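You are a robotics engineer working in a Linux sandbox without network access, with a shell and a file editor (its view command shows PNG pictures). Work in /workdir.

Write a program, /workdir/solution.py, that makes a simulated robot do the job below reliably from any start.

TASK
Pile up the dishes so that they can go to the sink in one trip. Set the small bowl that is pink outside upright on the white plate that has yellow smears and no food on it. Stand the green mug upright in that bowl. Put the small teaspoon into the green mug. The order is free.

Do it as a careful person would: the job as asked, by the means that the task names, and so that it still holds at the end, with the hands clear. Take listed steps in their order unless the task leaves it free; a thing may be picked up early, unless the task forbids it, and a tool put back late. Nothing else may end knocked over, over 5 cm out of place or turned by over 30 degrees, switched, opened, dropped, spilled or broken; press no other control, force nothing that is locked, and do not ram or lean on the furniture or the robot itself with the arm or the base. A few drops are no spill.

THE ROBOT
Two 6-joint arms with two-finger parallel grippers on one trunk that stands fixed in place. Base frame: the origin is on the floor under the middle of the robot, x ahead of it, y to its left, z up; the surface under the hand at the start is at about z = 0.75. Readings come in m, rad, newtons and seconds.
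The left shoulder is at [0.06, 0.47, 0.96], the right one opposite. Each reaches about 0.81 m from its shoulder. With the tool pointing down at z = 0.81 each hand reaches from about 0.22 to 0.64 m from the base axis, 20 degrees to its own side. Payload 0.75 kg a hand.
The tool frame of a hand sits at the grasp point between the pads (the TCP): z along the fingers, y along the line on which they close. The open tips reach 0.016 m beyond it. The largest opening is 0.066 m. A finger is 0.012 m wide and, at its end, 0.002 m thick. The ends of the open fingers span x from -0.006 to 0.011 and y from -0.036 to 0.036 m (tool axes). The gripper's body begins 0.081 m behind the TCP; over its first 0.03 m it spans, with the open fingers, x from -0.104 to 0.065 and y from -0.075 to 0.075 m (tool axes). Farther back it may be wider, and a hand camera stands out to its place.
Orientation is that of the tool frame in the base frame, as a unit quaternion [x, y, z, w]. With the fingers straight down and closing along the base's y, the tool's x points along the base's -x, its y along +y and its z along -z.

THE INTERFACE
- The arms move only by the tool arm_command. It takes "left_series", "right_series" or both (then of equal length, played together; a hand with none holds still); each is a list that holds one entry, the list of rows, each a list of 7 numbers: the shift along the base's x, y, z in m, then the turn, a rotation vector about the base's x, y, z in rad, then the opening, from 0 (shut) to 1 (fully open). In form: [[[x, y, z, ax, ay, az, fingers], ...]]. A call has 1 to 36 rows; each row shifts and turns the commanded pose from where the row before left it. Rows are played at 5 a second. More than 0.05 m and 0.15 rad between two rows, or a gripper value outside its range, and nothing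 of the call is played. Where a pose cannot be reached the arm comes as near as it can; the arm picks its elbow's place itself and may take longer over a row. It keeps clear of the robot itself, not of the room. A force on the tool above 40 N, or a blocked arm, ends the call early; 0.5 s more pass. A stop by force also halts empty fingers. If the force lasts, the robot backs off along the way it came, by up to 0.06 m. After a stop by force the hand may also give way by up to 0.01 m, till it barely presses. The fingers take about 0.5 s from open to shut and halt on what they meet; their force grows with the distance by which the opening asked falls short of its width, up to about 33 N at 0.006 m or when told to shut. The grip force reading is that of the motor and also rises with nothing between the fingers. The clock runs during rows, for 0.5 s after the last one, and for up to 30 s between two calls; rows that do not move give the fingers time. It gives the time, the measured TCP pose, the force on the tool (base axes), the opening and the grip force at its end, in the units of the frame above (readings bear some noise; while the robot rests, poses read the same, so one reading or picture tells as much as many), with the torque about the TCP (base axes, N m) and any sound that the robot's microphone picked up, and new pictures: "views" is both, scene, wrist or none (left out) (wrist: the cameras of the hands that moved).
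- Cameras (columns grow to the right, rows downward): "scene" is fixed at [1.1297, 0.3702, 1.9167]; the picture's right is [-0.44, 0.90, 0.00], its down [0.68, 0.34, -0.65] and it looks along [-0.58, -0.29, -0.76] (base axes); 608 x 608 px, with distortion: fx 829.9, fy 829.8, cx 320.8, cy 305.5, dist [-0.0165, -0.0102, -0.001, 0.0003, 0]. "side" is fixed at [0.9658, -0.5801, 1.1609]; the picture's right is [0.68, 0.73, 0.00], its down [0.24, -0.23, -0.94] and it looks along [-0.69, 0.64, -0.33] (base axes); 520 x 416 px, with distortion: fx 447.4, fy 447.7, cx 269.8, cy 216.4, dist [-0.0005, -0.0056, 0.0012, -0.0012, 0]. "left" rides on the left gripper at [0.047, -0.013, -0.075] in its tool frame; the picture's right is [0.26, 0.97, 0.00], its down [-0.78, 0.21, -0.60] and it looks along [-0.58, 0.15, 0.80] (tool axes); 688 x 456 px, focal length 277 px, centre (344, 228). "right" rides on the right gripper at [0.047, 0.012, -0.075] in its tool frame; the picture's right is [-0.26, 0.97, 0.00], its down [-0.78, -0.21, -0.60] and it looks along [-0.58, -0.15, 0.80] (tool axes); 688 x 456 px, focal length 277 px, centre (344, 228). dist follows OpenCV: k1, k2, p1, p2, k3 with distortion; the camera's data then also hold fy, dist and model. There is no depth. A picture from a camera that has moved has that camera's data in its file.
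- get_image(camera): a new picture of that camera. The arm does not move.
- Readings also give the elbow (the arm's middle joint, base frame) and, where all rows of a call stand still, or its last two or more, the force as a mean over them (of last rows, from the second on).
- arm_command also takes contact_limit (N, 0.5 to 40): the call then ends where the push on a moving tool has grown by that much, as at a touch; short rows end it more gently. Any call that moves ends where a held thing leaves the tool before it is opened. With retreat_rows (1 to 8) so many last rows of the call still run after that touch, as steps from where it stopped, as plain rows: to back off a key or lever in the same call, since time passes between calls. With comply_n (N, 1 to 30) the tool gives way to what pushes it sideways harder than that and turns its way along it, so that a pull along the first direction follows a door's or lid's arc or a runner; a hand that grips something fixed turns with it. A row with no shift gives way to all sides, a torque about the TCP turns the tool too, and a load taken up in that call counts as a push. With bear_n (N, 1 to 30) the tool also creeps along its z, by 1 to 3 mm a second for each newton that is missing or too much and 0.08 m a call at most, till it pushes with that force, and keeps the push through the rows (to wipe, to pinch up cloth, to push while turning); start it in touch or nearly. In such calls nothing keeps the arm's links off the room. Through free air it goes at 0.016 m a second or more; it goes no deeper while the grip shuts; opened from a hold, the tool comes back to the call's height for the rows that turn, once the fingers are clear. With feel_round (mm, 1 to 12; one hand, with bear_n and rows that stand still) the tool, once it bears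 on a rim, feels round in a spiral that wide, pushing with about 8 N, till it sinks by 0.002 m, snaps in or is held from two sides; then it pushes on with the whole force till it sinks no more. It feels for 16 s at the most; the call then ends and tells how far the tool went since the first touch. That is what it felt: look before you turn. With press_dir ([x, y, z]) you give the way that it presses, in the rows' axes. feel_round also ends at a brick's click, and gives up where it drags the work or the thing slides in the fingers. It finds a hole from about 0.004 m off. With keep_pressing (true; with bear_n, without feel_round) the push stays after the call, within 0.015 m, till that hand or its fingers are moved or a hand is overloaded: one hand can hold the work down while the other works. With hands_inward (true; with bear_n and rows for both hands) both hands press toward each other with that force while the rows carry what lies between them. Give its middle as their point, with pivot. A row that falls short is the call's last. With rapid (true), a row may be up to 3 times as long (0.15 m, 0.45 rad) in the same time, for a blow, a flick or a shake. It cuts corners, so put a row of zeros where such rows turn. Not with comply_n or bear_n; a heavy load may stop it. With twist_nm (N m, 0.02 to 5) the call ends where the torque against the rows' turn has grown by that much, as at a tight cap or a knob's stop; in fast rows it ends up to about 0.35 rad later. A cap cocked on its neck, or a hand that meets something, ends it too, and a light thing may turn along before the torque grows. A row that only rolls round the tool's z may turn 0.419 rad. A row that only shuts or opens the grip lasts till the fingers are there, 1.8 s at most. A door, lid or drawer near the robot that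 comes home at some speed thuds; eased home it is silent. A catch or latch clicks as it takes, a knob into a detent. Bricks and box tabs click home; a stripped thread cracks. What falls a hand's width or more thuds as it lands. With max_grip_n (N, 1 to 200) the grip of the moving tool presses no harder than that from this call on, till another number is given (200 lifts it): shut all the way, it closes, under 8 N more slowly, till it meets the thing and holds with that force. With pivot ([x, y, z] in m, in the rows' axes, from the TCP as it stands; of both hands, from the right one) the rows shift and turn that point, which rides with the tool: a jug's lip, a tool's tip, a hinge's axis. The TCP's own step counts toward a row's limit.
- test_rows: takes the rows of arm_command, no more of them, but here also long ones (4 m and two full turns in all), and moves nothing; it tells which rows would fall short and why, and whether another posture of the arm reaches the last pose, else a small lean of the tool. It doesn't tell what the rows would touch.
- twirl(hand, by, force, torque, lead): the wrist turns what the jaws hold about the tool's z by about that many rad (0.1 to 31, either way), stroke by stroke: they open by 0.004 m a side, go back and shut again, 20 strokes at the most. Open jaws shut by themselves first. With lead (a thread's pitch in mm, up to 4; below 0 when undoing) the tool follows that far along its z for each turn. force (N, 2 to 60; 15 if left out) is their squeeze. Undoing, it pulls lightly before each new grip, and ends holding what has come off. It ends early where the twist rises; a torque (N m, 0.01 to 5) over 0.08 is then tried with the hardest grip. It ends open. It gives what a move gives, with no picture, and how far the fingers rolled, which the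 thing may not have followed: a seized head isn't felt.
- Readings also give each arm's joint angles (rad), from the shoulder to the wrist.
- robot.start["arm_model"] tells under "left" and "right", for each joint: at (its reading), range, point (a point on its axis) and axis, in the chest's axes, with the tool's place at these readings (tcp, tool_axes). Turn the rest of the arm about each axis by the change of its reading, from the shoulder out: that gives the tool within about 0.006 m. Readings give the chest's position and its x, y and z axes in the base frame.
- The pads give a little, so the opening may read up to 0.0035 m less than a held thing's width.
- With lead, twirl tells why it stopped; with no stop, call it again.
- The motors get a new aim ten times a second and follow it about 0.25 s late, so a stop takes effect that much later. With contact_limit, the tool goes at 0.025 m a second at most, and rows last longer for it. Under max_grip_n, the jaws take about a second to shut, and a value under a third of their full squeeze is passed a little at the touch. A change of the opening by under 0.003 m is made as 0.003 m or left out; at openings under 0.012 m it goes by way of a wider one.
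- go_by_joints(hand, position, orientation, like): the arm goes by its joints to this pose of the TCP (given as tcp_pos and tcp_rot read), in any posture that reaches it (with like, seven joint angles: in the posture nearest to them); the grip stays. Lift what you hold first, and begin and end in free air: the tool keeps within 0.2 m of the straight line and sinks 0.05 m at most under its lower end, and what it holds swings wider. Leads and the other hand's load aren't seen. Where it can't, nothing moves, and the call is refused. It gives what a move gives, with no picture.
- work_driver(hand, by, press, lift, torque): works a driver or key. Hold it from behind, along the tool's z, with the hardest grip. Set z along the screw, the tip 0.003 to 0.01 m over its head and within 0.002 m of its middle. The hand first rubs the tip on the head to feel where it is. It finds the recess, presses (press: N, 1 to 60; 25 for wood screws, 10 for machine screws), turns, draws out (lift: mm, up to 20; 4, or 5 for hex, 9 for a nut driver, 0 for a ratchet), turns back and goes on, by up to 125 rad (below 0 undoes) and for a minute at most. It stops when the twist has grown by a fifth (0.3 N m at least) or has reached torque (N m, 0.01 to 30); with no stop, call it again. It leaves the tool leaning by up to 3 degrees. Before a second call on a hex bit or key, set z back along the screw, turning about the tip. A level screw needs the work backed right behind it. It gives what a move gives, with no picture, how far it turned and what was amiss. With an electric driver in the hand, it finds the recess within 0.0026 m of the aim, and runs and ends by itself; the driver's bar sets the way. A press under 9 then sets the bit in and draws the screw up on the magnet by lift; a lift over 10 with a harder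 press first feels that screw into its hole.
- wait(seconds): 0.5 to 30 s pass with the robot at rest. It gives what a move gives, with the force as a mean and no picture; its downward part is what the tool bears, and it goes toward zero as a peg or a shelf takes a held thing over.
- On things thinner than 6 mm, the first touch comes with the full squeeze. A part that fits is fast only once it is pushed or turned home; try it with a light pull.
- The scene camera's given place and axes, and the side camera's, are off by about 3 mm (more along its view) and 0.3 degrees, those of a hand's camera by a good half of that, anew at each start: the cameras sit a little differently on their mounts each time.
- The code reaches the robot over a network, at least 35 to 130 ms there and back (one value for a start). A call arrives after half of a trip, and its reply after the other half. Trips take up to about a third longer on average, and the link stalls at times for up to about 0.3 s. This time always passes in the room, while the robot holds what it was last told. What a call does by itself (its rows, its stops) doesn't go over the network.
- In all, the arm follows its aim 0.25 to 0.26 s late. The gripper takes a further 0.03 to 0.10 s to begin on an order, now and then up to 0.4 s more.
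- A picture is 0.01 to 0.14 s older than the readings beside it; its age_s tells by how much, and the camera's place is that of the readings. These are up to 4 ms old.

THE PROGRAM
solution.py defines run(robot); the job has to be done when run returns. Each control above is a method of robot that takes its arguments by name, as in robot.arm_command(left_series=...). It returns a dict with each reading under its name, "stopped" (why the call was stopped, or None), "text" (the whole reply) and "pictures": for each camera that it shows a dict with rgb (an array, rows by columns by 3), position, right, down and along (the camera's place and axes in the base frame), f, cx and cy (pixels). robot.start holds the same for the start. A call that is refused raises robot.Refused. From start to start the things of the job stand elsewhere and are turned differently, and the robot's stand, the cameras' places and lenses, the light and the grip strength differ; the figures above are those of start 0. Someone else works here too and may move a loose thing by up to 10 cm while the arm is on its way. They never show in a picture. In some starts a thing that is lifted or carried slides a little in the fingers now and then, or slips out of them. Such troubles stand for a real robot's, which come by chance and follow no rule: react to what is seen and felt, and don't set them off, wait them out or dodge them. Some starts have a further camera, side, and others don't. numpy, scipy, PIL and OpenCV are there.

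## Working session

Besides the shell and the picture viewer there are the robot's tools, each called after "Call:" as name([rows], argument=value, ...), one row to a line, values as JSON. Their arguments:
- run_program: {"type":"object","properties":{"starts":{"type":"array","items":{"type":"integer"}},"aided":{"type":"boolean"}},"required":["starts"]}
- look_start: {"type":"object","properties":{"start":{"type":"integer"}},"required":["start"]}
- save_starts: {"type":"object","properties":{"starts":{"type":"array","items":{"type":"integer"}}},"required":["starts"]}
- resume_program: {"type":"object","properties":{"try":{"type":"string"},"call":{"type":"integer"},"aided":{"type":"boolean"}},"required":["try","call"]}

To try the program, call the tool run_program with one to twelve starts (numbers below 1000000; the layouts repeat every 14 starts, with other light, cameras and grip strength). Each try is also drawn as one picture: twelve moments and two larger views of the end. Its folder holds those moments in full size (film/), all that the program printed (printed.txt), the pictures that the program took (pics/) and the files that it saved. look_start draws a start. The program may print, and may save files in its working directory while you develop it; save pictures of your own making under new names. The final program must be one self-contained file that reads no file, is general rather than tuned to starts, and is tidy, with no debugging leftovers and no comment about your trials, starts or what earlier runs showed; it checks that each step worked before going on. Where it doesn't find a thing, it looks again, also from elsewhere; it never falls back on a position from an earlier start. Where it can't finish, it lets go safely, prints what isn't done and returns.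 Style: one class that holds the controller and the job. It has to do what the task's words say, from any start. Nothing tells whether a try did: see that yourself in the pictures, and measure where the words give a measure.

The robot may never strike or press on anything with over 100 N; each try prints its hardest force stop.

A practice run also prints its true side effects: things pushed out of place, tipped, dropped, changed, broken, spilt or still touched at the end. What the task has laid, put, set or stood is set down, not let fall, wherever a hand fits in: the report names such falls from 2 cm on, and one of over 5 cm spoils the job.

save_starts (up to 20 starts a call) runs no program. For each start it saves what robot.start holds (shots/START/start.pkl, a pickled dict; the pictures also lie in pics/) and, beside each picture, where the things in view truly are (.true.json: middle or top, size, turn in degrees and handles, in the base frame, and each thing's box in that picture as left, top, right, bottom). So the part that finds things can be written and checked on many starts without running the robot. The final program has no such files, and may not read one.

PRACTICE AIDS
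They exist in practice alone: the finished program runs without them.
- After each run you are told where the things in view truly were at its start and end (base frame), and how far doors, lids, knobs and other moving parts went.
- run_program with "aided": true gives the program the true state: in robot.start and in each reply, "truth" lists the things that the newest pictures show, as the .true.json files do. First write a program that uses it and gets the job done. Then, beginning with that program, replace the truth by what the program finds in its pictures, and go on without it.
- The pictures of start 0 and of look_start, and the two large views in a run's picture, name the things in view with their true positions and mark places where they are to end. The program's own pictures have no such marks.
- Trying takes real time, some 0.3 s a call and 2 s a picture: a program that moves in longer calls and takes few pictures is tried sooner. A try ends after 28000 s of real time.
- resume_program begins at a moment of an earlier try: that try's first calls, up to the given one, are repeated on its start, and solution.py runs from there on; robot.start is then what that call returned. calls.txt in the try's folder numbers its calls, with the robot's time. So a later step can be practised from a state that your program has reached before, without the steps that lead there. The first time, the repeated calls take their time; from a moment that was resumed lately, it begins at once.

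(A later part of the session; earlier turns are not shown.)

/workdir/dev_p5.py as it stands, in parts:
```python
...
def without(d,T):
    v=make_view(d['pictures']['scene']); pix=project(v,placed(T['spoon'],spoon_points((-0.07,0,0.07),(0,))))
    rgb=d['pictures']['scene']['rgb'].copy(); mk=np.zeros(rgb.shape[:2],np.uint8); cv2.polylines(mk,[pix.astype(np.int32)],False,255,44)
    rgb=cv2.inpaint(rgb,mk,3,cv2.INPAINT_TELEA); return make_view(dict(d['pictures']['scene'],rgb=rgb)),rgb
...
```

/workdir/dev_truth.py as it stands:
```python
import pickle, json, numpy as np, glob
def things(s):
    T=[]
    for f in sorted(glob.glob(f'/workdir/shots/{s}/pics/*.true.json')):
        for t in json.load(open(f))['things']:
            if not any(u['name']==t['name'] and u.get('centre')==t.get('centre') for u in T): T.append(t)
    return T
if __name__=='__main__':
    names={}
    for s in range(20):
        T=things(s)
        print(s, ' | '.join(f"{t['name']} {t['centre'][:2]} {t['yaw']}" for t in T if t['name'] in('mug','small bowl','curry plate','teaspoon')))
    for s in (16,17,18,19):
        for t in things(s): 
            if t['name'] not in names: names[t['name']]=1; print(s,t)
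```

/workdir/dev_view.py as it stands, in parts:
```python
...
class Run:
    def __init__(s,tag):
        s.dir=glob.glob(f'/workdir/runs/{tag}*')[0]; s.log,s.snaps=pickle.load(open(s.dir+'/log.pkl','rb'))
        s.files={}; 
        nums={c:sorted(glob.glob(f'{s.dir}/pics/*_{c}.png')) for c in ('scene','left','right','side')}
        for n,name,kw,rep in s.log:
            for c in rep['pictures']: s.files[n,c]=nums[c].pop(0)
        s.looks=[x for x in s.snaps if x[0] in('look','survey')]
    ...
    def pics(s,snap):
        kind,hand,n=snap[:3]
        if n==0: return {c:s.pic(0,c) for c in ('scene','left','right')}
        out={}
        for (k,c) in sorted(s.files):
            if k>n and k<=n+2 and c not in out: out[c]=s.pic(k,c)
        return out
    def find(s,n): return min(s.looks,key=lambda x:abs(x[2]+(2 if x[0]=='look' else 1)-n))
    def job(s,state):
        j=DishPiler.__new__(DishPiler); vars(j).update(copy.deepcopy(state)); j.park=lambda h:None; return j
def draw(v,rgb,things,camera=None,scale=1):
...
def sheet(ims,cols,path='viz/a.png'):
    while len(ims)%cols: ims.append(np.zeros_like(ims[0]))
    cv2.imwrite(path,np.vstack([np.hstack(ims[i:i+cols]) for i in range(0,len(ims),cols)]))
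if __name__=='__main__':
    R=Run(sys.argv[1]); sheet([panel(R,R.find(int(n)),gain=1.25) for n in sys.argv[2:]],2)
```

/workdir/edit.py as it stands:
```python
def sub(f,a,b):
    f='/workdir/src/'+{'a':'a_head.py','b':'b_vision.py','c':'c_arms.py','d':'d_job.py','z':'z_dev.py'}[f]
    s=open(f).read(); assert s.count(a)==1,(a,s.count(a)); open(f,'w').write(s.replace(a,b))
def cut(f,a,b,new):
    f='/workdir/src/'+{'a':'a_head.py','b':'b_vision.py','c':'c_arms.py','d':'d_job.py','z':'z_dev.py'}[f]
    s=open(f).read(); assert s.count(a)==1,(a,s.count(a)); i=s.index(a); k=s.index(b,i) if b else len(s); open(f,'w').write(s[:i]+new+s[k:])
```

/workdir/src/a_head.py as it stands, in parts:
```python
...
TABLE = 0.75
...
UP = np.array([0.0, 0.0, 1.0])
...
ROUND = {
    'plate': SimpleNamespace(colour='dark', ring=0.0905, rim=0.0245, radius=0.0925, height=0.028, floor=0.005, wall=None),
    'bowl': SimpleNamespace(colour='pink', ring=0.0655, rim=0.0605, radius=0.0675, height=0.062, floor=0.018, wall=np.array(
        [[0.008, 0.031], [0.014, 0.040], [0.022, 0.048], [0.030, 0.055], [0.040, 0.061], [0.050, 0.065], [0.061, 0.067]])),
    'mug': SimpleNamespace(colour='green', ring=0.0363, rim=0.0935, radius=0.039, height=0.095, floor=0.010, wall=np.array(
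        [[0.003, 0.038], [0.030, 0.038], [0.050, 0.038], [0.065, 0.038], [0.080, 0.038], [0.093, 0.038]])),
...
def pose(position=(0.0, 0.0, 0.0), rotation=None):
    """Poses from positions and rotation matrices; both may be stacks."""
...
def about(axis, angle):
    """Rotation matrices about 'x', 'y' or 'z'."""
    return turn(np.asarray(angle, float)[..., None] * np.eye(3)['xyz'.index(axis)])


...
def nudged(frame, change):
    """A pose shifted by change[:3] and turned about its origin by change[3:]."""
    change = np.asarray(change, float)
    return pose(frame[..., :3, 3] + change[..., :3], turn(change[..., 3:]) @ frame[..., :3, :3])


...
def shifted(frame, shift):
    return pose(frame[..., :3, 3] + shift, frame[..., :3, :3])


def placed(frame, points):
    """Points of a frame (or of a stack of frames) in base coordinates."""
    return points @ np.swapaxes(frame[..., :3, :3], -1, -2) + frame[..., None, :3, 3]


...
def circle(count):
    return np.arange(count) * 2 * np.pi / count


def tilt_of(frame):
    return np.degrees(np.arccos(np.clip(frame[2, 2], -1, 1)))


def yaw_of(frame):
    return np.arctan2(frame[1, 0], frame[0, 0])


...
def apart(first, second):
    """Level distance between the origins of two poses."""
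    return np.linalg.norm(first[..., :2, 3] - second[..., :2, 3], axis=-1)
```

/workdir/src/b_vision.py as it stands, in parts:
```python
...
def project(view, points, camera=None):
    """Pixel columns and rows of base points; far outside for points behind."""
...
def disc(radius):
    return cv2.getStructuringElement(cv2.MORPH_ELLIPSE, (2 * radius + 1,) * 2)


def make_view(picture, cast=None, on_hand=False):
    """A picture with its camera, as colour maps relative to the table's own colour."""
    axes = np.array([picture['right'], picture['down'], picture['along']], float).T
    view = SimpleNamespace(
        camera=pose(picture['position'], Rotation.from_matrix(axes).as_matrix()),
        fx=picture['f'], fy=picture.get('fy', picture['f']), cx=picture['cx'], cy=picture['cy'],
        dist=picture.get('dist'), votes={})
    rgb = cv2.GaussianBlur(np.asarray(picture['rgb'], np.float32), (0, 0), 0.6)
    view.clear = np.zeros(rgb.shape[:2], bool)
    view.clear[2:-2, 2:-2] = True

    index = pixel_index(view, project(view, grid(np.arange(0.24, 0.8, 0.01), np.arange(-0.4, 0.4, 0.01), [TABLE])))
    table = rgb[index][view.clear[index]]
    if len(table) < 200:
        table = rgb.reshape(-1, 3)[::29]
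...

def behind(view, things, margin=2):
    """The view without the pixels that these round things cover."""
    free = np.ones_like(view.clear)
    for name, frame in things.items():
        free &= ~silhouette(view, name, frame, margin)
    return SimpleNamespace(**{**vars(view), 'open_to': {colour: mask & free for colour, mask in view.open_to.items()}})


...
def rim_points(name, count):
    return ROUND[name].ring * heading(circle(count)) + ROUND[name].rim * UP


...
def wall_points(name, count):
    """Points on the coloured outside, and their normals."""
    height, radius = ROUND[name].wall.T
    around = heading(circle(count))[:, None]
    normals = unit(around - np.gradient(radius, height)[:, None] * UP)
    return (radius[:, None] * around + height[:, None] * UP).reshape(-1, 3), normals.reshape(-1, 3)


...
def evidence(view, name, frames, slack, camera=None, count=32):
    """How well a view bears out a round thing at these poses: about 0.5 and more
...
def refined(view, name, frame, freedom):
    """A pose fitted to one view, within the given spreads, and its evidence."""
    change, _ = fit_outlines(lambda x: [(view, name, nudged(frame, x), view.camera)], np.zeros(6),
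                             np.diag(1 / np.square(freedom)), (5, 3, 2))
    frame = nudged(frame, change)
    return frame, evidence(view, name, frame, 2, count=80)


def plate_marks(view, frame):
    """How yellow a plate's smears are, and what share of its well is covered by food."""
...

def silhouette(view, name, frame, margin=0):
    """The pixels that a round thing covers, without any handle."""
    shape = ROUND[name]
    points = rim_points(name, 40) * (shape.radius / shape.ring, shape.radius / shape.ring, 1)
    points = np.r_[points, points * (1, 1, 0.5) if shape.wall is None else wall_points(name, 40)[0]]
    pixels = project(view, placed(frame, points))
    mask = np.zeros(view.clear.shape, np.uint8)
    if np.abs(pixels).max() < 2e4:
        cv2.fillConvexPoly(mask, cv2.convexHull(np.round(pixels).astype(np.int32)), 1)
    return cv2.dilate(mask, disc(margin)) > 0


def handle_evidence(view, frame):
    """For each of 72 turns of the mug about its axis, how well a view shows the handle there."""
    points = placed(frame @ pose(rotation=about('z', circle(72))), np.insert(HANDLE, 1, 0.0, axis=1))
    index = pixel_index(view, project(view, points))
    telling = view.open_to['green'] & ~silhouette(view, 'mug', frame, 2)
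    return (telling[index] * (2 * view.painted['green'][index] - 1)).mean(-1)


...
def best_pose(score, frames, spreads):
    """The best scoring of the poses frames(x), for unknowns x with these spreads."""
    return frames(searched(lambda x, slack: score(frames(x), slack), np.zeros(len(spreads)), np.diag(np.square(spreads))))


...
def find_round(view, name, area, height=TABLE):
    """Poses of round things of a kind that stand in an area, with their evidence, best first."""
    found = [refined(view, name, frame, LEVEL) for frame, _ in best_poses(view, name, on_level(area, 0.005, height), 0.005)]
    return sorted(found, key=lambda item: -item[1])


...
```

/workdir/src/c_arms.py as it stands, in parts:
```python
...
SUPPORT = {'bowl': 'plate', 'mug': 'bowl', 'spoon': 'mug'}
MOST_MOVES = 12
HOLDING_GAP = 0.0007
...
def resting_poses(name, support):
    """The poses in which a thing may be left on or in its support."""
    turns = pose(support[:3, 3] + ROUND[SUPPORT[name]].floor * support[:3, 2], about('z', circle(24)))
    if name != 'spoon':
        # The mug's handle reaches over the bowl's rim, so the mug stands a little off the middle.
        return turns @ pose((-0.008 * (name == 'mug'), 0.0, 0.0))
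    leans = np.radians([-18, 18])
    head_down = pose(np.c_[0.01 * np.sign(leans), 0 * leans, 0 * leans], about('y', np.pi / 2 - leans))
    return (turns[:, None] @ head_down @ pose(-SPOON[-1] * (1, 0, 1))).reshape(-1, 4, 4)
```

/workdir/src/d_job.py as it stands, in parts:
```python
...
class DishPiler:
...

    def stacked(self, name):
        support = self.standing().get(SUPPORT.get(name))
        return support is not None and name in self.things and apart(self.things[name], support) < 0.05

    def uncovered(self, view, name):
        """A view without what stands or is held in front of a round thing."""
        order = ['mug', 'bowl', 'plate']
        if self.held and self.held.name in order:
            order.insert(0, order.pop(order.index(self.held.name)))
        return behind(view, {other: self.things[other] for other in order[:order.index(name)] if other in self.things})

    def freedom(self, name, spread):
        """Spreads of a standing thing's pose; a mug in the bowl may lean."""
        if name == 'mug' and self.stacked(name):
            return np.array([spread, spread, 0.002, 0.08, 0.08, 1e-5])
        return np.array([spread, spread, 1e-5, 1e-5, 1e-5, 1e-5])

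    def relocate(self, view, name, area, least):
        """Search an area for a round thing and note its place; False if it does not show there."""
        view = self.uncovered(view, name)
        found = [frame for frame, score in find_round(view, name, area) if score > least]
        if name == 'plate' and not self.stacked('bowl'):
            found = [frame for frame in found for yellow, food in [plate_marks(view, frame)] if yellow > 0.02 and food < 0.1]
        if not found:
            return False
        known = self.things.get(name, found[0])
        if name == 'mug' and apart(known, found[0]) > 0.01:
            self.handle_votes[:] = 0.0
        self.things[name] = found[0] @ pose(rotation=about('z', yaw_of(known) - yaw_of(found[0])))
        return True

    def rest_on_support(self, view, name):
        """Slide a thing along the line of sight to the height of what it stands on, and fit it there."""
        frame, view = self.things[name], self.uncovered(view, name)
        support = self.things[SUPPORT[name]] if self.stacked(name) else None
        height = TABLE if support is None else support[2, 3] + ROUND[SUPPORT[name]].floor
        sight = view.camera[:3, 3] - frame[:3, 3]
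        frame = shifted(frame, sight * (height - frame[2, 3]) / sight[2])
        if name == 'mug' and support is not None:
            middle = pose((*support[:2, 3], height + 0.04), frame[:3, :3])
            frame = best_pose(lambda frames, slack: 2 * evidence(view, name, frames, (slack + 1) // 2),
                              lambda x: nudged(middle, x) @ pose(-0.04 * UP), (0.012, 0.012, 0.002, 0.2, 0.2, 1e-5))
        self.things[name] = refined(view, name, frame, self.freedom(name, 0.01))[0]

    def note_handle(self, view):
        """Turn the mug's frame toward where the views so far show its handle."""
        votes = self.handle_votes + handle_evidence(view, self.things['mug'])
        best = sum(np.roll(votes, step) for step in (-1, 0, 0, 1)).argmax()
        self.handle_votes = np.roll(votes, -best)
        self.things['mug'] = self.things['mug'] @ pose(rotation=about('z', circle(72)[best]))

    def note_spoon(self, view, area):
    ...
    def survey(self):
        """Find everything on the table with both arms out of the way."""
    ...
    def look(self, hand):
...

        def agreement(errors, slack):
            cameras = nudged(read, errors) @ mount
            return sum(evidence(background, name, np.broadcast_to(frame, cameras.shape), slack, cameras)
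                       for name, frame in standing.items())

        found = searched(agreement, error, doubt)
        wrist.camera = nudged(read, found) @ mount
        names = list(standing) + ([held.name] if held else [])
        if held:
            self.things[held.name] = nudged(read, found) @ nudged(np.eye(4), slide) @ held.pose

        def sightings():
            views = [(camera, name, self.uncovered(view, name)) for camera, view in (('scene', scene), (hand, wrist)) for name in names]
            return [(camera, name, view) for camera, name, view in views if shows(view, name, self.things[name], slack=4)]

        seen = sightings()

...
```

```bash
cd /workdir; cat dev_lib.py dev_m2.py; python dev_view.py 013_start36 72 75 82 88; python dev_m2.py 12 | head -70
```

```text
import sys,time,pickle,glob,json
exec(''.join(open(f).read() for f in sorted(glob.glob('/workdir/src/[a-d]_*.py'))))
from dev_truth import things
np.set_printoptions(precision=3,suppress=True,linewidth=200)
from dev_lib import *
for d in sorted(glob.glob('runs/*/log.pkl')):
    if int(d.split('/')[1][:3])<int(sys.argv[1]): continue
    log=pickle.load(open(d,'rb'))[0]; last=None; seen=None
    for n,name,kw,rep in log:
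        T=rep.get('truth'); T=T.get('things') if isinstance(T,dict) else T
        D={t['name']:t for t in T or [] if t['name']=='small bowl' or (t['name']=='mug' and not(abs(t['yaw']-110)<0.2 and t['centre'][0]>0.6))}
        if len(D)<2 or name=='get_image' or 'clock' not in rep: continue
        m,b=D['mug'],D['small bowl']
        if n<6 and seen is None and 'start1' in d and '012' in d: print(m); seen=1
        if np.hypot(*np.subtract(m['centre'],b['centre'])[:2])<0.05 and min(rep['left_finger_gap'],rep['right_finger_gap'])>0.02:
            R=about('z',-np.radians(m['yaw'])); c=R@np.subtract(m['centre'],b['centre'])*1000; h=R@np.subtract(m['handles'][0],m['centre'])*1000
            row=np.r_[c,h,m['tilt']].round()
            if last is None or np.abs(row-last).max()>2: print(d[5:-8],n,'centre',row[:3],'handle',row[3:6],'tilt',m['tilt'],'bowl tilt',b['tilt']); last=row
{'name': 'mug', 'centre': [0.606, -0.073, 0.797], 'size': [0.116, 0.078, 0.095], 'yaw': -130.0, 'tilt': 0, 'foot_top_z': [0.75, 0.845], 'handles': [[0.572, -0.113, 0.805]]}
012_start1 60 centre [ 7.  0. 35.] handle [54.  0.  4.] tilt 4 bowl tilt 0
012_start2 60 centre [ 9.  0. 35.] handle [54.  0.  9.] tilt 4 bowl tilt 0
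012_start4 76 centre [10. -1. 35.] handle [53. -1.  9.] tilt 3 bowl tilt 0
012_start6 71 centre [11.  5. 34.] handle [53.  2. 13.] tilt 18 bowl tilt 0
012_start6 108 centre [ 9.  0. 35.] handle [53.  0. 10.] tilt 3 bowl tilt 0
012_start7 67 centre [ 9. -3. 35.] handle [53. -0.  8.] tilt 4 bowl tilt 0
012_start7 215 centre [ 9.  0. 35.] handle [53.  1.  9.] tilt 6 bowl tilt 0
012_start7 216 centre [ 9.  2. 35.] handle [53.  2.  9.] tilt 9 bowl tilt 0
012_start8 82 centre [ 7. -0. 35.] handle [54.  0.  3.] tilt 5 bowl tilt 0
012_start8 267 centre [ 9. -0. 35.] handle [53. -1.  6.] tilt 2 bowl tilt 0
012_start8 326 centre [11. -0. 34.] handle [52. -0. 14.] tilt 6 bowl tilt 0
013_start28 63 centre [ 7. -1. 35.] handle [54. -0.  6.] tilt 3 bowl tilt 0
013_start28 106 centre [ 7.  3. 35.] handle [53.  1.  6.] tilt 9 bowl tilt 0
013_start28 128 centre [ 7. -0. 35.] handle [54.  0.  6.] tilt 4 bowl tilt 0
013_start28 234 centre [10.  1. 35.] handle [53. -1.  9.] tilt 1 bowl tilt 0
013_start30 68 centre [ 9.  1. 35.] handle [53.  1. 10.] tilt 6 bowl tilt 0
013_start31 74 centre [ 8.  1. 35.] handle [54. -0.  4.] tilt 4 bowl tilt 0
013_start31 103 centre [ 9.  1. 35.] handle [53.  0.  8.] tilt 3 bowl tilt 0
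013_start31 166 centre [11.  1. 34.] handle [52.  1. 15.] tilt 9 bowl tilt 0
013_start31 287 centre [ 8. -2. 35.] handle [53.  0.  7.] tilt 2 bowl tilt 0
013_start31 397 centre [10.  1. 34.] handle [53.  1. 12.] tilt 5 bowl tilt 0
013_start32 69 centre [ 9.  1. 35.] handle [54.  0.  8.] tilt 1 bowl tilt 0
013_start33 72 centre [11. -1. 33.] handle [52.  0. 18.] tilt 11 bowl tilt 0
013_start33 103 centre [ 8. -2. 35.] handle [54. -0.  5.] tilt 3 bowl tilt 0
013_start33 145 centre [13. -3. 33.] handle [53. -1. 11.] tilt 5 bowl tilt 3
013_start33 146 centre [11. -1. 34.] handle [52. -1. 14.] tilt 8 bowl tilt 0
013_start33 241 centre [ 7.  0. 35.] handle [54. -0.  5.] tilt 4 bowl tilt 0
013_start35 63 centre [ 9.  0. 35.] handle [53.  1.  7.] tilt 3 bowl tilt 0
013_start35 128 centre [11.  5. 34.] handle [52.  2. 13.] tilt 19 bowl tilt 0
013_start36 69 centre [ 9. -2. 35.] handle [54. -1.  5.] tilt 5 bowl tilt 0
013_start36 85 centre [ 9. -2. 35.] handle [54. -3.  8.] tilt 28 bowl tilt 0
013_start38 72 centre [ 9. -1. 35.] handle [53. -1.  9.] tilt 6 bowl tilt 0
013_start39 67 centre [ 9.  2. 35.] handle [53. -1.  9.] tilt 3 bowl tilt 0
013_start39 103 centre [ 8.  2. 35.] handle [54.  0.  6.] tilt 4 bowl tilt 0
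013_start40 81 centre [ 8.  1. 35.] handle [54. -2.  5.] tilt 10 bowl tilt 0
013_start41 70 centre [ 8.  1. 35.] handle [54. -0.  8.] tilt 5 bowl tilt 0
```

View /workdir/viz/a.png

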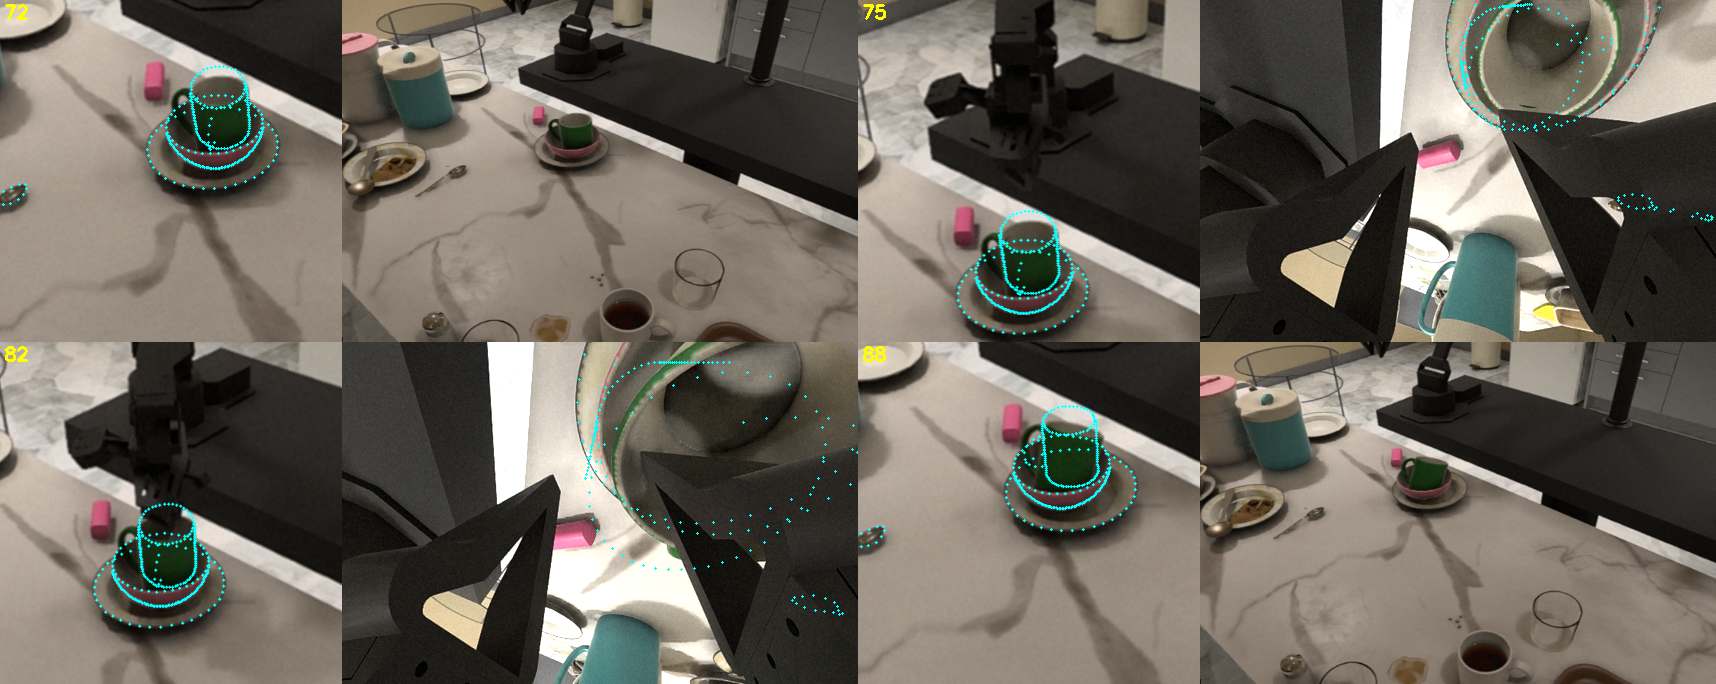

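```bash
cd /workdir; python - <<'E'
from edit import *
sub('b','''def behind(view, things, margin=2):
    """The view without the pixels that these round things cover."""
    free = np.ones_like(view.clear)
    for name, frame in things.items():
        free &= ~silhouette(view, name, frame, margin)
    return SimpleNamespace(**{**vars(view), 'open_to': {colour: mask & free for colour, mask in view.open_to.items()}})
''','''def without(view, hidden):
    return SimpleNamespace(**{**vars(view), 'open_to': {colour: mask & ~hidden for colour, mask in view.open_to.items()}})


def behind(view, things, margin=2):
    """The view without the pixels that these round things cover."""
    for name, frame in things.items():
        view = without(view, silhouette(view, name, frame, margin))
    return view


def within_bowl(view, frame):
    """The view without the bowl's own wall, which hides the foot of what stands in it."""
    opening = covered(view, placed(frame, rim_points('bowl', 40) * (0.9, 0.9, 1)))
    return without(view, silhouette(view, 'bowl', frame, 2) & ~opening)
''')
cut('b','def silhouette(','def handle_evidence','''def covered(view, points, margin=0):
    """The pixels within the hull of these points."""
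    pixels = project(view, points)
    mask = np.zeros(view.clear.shape, np.uint8)
    if np.abs(pixels).max() < 2e4:
        cv2.fillConvexPoly(mask, cv2.convexHull(np.round(pixels).astype(np.int32)), 1)
    return cv2.dilate(mask, disc(margin)) > 0


def silhouette(view, name, frame, margin=0):
    """The pixels that a round thing covers, without any handle."""
    shape = ROUND[name]
    points = rim_points(name, 40) * (shape.radius / shape.ring, shape.radius / shape.ring, 1)
    points = np.r_[points, points * (1, 1, 0.5) if shape.wall is None else wall_points(name, 40)[0]]
    return covered(view, placed(frame, points), margin)


''')
sub('d','''        order = ['mug', 'bowl', 'plate']
        if self.held''','''        order = ['mug', 'bowl', 'plate']
        if name == 'mug' and self.stacked(name):
            view = within_bowl(view, self.things['bowl'])
        if self.held''')
E
cat > dev_m3.py <<'E'
from dev_view import *
class Rob:
    def __init__(s,P): s.P=P
    def get_image(s,camera): return {'pictures':{camera:s.P[camera]}}
def cases(minrun):
    for d in sorted(glob.glob('runs/*/log.pkl')):
        tag=d.split('/')[1]
        if int(tag[:3])<minrun: continue
        R=Run(tag); last=None
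        for sn in R.looks:
            kind,hand,n,before,after,T=sn
            if kind!='survey' or 'mug' not in T or 'bowl' not in T: continue
            if np.hypot(*np.subtract(T['mug']['centre'],T['bowl']['centre'])[:2])>0.04: continue
            key=(T['mug']['centre'],T['mug']['tilt'])
            if key==last: continue
            last=key; yield tag,R,sn
def err(j,T):
    m,b=j.things['mug'],j.things['bowl']
    eb=placed(b,np.array([[0,0,.031]]))[0]-T['bowl']['centre']
    em=placed(m,np.array([[.019,0,.0475]]))[0]-T['mug']['centre']
    eh=placed(m,np.array([[.072,0,.055]]))[0]-T['mug']['handles'][0]
    dy=(np.degrees(yaw_of(m))-T['mug']['yaw']+180)%360-180
    return np.r_[(em-eb)*1000,(eh-eb)[2]*1000,dy].round()
if __name__=='__main__':
    E=[]
    for tag,R,sn in cases(int(sys.argv[1])):
        kind,hand,n,before,after,T=sn
        j=R.job(before); j.robot=Rob(R.pics(sn)); j.note_spoon=lambda *a:None
        j.survey()
        if 'mug' not in j.things: print(tag,n,'LOST'); continue
        e=tilt_of(j.things['mug'])-T['mug']['tilt']; E.append(e)
        print(tag[4:],n,'T',T['mug']['tilt'],'est %.0f'%tilt_of(j.things['mug']),'old %.0f'%(tilt_of(after['things']['mug']) if 'mug' in after['things'] else -1),err(j,T))
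    print('rms',np.sqrt(np.mean(np.square(E))),'max',np.abs(E).max())
E
python dev_m3.py 12
```

```text
start1 62 T 5 est 12 old 0 [ -5.  14.  -5. -12. 126.]
start2 62 T 4 est 3 old 2 [-1.  2.  1.  1. -6.]
start2 145 T 5 est 2 old 1 [-5.  3. -1. -1. -1.]
start4 78 T 3 est 13 old 2 [-18.   0.  -0.   1.  19.]
start6 73 T 18 est 26 old 5 [ 9. -7.  3.  7.  5.]
start6 110 T 3 est 2 old 0 [-0.  0. -1. -4. -2.]
start7 69 T 4 est 5 old 3 [-6.  5. -1. -4. -4.]
start7 217 T 9 est 1 old 2 [-6.  4. -1. -3. -7.]
start8 84 T 5 est 2 old 0 [ 14.  17.  -3.  -1. 133.]
start8 206 T 3 est 3 old 1 [ 18.  21.  -1.  -1. 133.]
start8 270 T 2 est 4 old 3 [ 18.  18.  -2.  -3. 126.]
start8 328 T 6 est 16 old 1 [ 15.  19.  -4. -22. 132.]
start28 65 T 3 est 16 old 2 [-15. -14.   0.  -1. -26.]
start28 130 T 4 est 3 old 1 [ -6.  -4.  -1.  -1. -12.]
start28 236 T 1 est 5 old 6 [ -6.  -3.  -0.   3. -15.]
start28 282 T 2 est 20 old 9 [-22. -19.   6.  22. -18.]
start30 70 T 6 est 6 old 6 [-2.  6.  2.  4. -7.]
start30 138 T 4 est 7 old 2 [-6.  7. -1. -2. -7.]
start31 76 T 4 est 12 old 11 [-11.   3.   0.   1. -15.]
start31 105 T 3 est 13 old 12 [-23.  -1.   5.  13.  16.]
start31 168 T 9 est 20 old 20 [-13.   3.   6.  11. -16.]
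start31 289 T 2 est 14 old 8 [-26.  -1.   2.  14.  13.]
start31 363 T 0 est 16 old 13 [   9.   -7.   -7.  -21. -127.]
start31 399 T 5 est 9 old 10 [-6.  2.  5.  8. -1.]
start32 71 T 1 est 6 old 5 [-5. -9.  1.  6. -5.]
start33 74 T 11 est 20 old 20 [ 0. -7.  7.  8. 13.]
start33 105 T 3 est 16 old 12 [ -7.   7.  -5. -17. 114.]
start33 147 T 8 est 16 old 16 [-1. -9.  5.  8. 17.]
start33 243 T 4 est 6 old 1 [  2.  17.  -5.  -8. 132.]
start35 65 T 3 est 5 old 5 [-3.  7. -2. -3. -9.]
start35 130 T 19 est 10 old 12 [-3.  5.  2.  2. -8.]
start36 71 T 5 est 16 old 16 [-10.   3.  -5. -17.  98.]
start36 87 T 28 est 0 old 0 [-35. -35. -24. -24.  57.]
start38 74 T 6 est 3 old 3 [-7.  4.  0. -4.  1.]
start39 69 T 3 est 17 old 14 [  20.   -1.   -5.  -22. -162.]
start39 105 T 4 est 3 old 3 [ -4. -10.   1.   4.   4.]
start39 145 T 4 est 5 old 1 [ -4. -12.   1.   6.   3.]
start40 83 T 10 est 6 old 9 [ -3. -11.  -0.   4.  -5.]
start41 73 T 5 est 8 old 8 [-11.   3.   1.   2.  13.]
rms 9.004524019584466 max 27.999999146226354
```

```bash
cd /workdir; cat > dev_m4.py <<'E'
from dev_m3 import *
want=[a.split(':') for a in sys.argv[1:]]; ims=[]
for tag,n in want:
    R=Run(tag); sn=R.find(int(n)); kind,hand,n,before,after,T=sn
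    P=R.pics(sn); j=R.job(before); j.robot=Rob(P); j.note_spoon=lambda *a:None; j.survey()
    v=make_view(P['scene']); u=j.uncovered(v,'mug'); c=project(v,j.things['bowl'][None,:3,3]+(0,0,0.05))[0]
    rgb=np.clip(P['scene']['rgb']*(150/np.percentile(P['scene']['rgb'],70)),0,255).astype(np.uint8)
    a=draw(v,rgb,{'mug':j.things['mug']},scale=3.5)
    g=np.clip(v.maps['green']*600,0,255).astype(np.uint8); g=np.dstack([g,g,np.where(u.open_to['green'],g,128)]).astype(np.uint8)
    b=cv2.resize(g,None,fx=3.5,fy=3.5,interpolation=cv2.INTER_NEAREST)
    ims+=[cv2.getRectSubPix(x,(380,380),(float(c[0]*3.5),float(c[1]*3.5))) for x in (a,b)]
sheet(ims,4)
E
python dev_m4.py 013_start28:65 013_start31:289 013_start36:71 012_start4:78
```

```text
(no output)
```

View /workdir/viz/a.png

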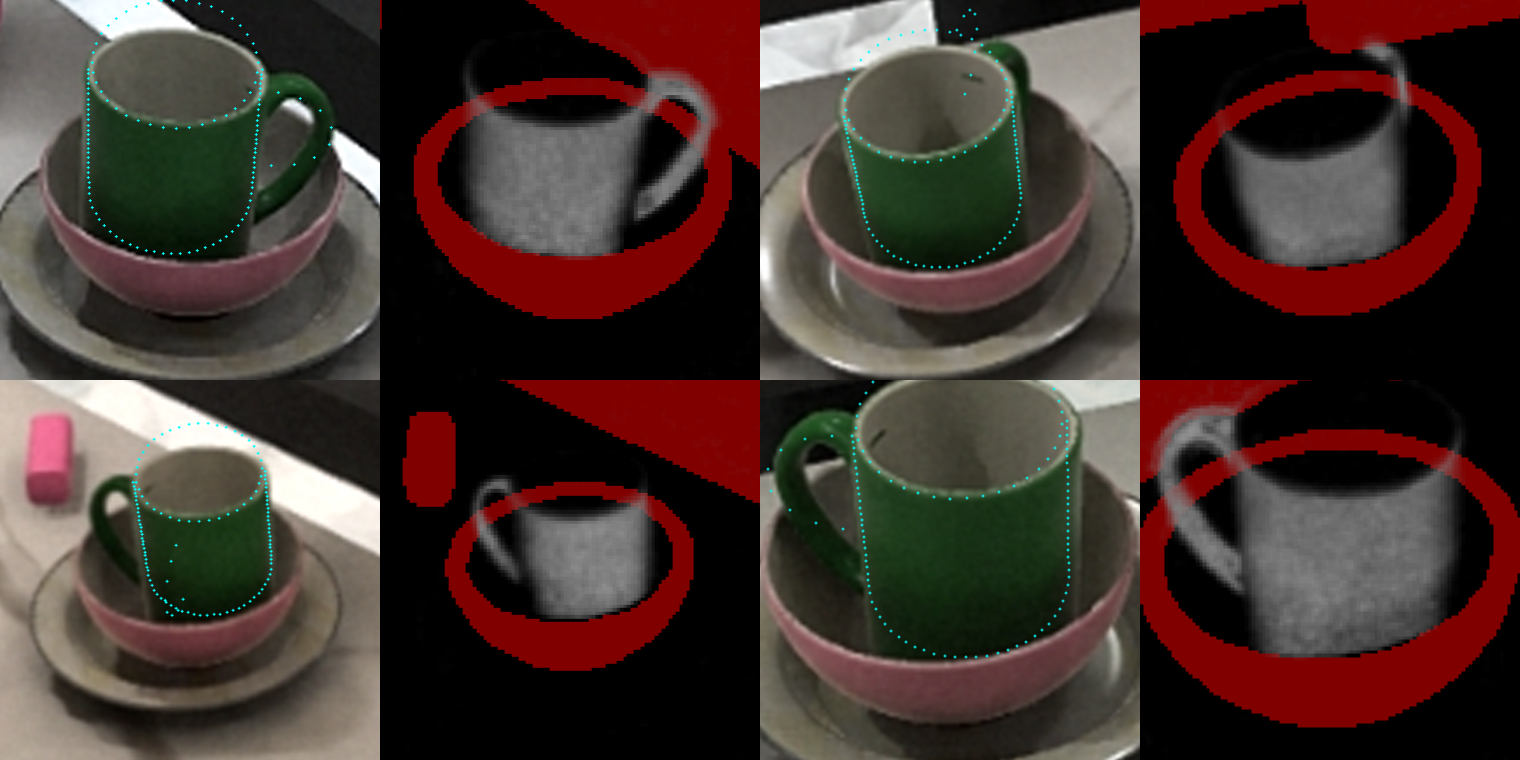

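```bash
cd /workdir; python - <<'E'
from edit import *
cut('d','    def stacked(self, name):','    def uncovered','''    def stacked(self, name):
        """Whether a thing is too near the middle of its support to be beside it."""
        support = self.standing().get(SUPPORT.get(name))
        return support is not None and name in self.things and apart(self.things[name], support) < 0.085

''')
cut('d','    def freedom(','    def note_handle','''    def freedom(self, name, spread):
        """Spreads of a standing thing's pose; a mug in the bowl may lean."""
        if name == 'mug' and self.stacked(name):
            return np.array([0.002, 0.002, 0.001, 0.04, 0.04, 1e-5])
        return np.array([spread, spread, 1e-5, 1e-5, 1e-5, 1e-5])

    def relocate(self, view, name, area, least):
        """Search an area for a round thing and note its place; False if it does not show there."""
        view = self.uncovered(view, name)
        found = [frame for frame, score in find_round(view, name, area) if score > least]
        if name == 'plate' and not self.stacked('bowl'):
            found = [frame for frame in found for yellow, food in [plate_marks(view, frame)] if yellow > 0.02 and food < 0.1]
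        if not found:
            return False
        known = self.things.get(name, found[0])
        self.things[name] = found[0] @ pose(rotation=about('z', yaw_of(known) - yaw_of(found[0])))
        if name == 'mug' and apart(known, found[0]) > (0.08 if self.stacked(name) else 0.01):
            self.handle_votes[:] = 0.0
        return True

    def seat_mug(self, *views):
        """Find how the mug leans in the bowl, where it can only rock about its middle."""
        seat = pose(self.things['bowl'][:3, 3] + ROUND['bowl'].floor * UP, about('z', yaw_of(self.things['mug']))) @ MUG_SEAT
        middle = pose(ROUND['mug'].height / 2 * UP)
        views = [self.uncovered(view, 'mug') for view in views]
        self.things['mug'] = best_pose(
            lambda frames, slack: sum(evidence(view, 'mug', frames, slack if view.on_hand else slack // 2) for view in views),
            lambda x: nudged(seat @ middle, x) @ np.linalg.inv(middle), (0.002, 0.002, 0.001, 0.2, 0.2, 1e-5))

    def rest_on_support(self, view, name):
        """Slide a thing along the line of sight to the height of what it stands on, and fit it there."""
        if name == 'mug' and self.stacked(name):
            self.seat_mug(view)
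        else:
            frame = self.things[name]
            height = TABLE + ROUND['plate'].floor * self.stacked(name)
            sight = view.camera[:3, 3] - frame[:3, 3]
            self.things[name] = shifted(frame, sight * (height - frame[2, 3]) / sight[2])
        self.things[name] = refined(self.uncovered(view, name), name, self.things[name], self.freedom(name, 0.01))[0]

''')
sub('b',"dist=picture.get('dist'), votes={})","dist=picture.get('dist'), on_hand=on_hand, votes={})")
sub('c',"MOST_MOVES = 12","# The mug's handle reaches over the bowl's rim, so the mug stands off the bowl's middle.\nMUG_SEAT = pose((-0.01, 0.0, 0.0))\nMOST_MOVES = 12")
sub('c','''        # The mug's handle reaches over the bowl's rim, so the mug stands a little off the middle.
        return turns @ pose((-0.008 * (name == 'mug'), 0.0, 0.0))''','''        return turns @ MUG_SEAT if name == 'mug' else turns''')
sub('d','''        names = list(standing) + ([held.name] if held else [])
''','''        if 'mug' in standing and self.stacked('mug'):
            self.seat_mug(scene, background)
            standing = self.standing()
        names = list(standing) + ([held.name] if held else [])
''')
E
sed -i "s/j=R.job(before); j.robot=Rob(R.pics(sn)); j.note_spoon=lambda \*a:None/j=R.job(before); j.robot=Rob(R.pics(sn)); j.note_spoon=lambda *a:None; fix(j,T)/" dev_m3.py
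python - <<'E'
s=open('/workdir/dev_m3.py').read()
s=s.replace("def err(","""def fix(j,T):
    if 'mug' in j.things:
        d=(T['mug']['yaw']-np.degrees(yaw_of(j.things['mug']))+180)%360-180
        if abs(d)>30: j.things['mug']=j.things['mug']@pose(rotation=about('z',np.radians(d))); j.handle_votes=3*np.cos(circle(72)); print('fixed',end=' ')
def err(""")
open('/workdir/dev_m3.py','w').write(s)
E
python dev_m3.py 12
```

```text
start1 62 T 5 est 3 old 0 [ -22.   23.    0.    5. -130.]
start2 62 T 4 est 1 old 2 [-23. -19.   1.  -0.  99.]
start2 145 T 5 est 3 old 1 [-26. -10.   1.   2.  79.]
start4 78 T 3 est 2 old 2 [ -6.  24.   1.   0. -81.]
start6 73 T 18 est 15 old 5 [ -9.  17.  -3. -20.  62.]
start6 110 T 3 est 4 old 0 [ -7.  -3.  -1.  -5. -17.]
start7 69 T 4 est 4 old 3 [-29.   5.   0.   1.  76.]
start7 217 T 9 est 3 old 2 [-15.   9.  -0.  -3.  43.]
start8 84 T 5 est 3 old 0 [  -6.   32.   -0.    6. -142.]
start8 206 T 3 est 3 old 1 [-17.  22.   1.   6. -97.]
start8 270 T 2 est 1 old 3 [-16.  23.  -0.   2. -99.]
start8 328 T 6 est 10 old 1 [-15.  25.   2.  -4. -97.]
start28 65 T 3 est 1 old 2 [-4. -1.  0.  1.  4.]
start28 130 T 4 est 0 old 1 [ -4.   1.  -0.   1. -12.]
start28 236 T 1 est 4 old 6 [ -4.   0.   2.   4. -14.]
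start28 282 T 2 est 6 old 9 [ -6.  -1.   2.   5. -18.]
start30 70 T 6 est 10 old 6 [ 3.  2. -1. -2.  8.]
start30 138 T 4 est 1 old 2 [-2.  2. -1. -2.  3.]
start31 76 T 4 est 6 old 11 [ 1. -2. -3. -5.  0.]
start31 105 T 3 est 2 old 12 [  1.   3.   1.   2. -18.]
fixed start31 168 T 9 est 9 old 20 [ 1.  1.  4.  5. -5.]
start31 289 T 2 est 2 old 8 [-5. -1.  0.  1. 13.]
start31 363 T 0 est 3 old 13 [-3.  0.  1.  3.  3.]
fixed start31 399 T 5 est 7 old 10 [1. 2. 3. 4. 5.]
start32 71 T 1 est 4 old 5 [-3. -3.  2.  5. -5.]
start33 74 T 11 est 13 old 20 [ 0.  1.  4.  2. 12.]
start33 105 T 3 est 3 old 12 [ 4.  2. -1. -2. 15.]
fixed start33 147 T 8 est 8 old 16 [0. 1. 4. 5. 5.]
start33 243 T 4 est 2 old 1 [ 2. -4. -1.  0.  2.]
start35 65 T 3 est 2 old 5 [ 1.  0. -1. -3. -4.]
start35 130 T 19 est 17 old 12 [ 1. -3.  1. -3.  1.]
start36 71 T 5 est 6 old 16 [ 3.  1. -2. -4. -1.]
fixed start36 87 T 28 est 33 old 0 [ 4.  3. -1. -1.  6.]
start38 74 T 6 est 3 old 3 [ 1.  0. -0. -1. 11.]
start39 69 T 3 est 7 old 14 [-5. -1.  3.  7. -1.]
start39 105 T 4 est 2 old 3 [ -6.   3.  -0.   2. -16.]
start39 145 T 4 est 2 old 1 [-4. -2. -1.  0. -2.]
start40 83 T 10 est 10 old 9 [ 1. -2. -2. -2. -4.]
start41 73 T 5 est 4 old 8 [-1. -1. -1. -2. -2.]
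rms 2.550300340983857 max 6.065657256064952
```

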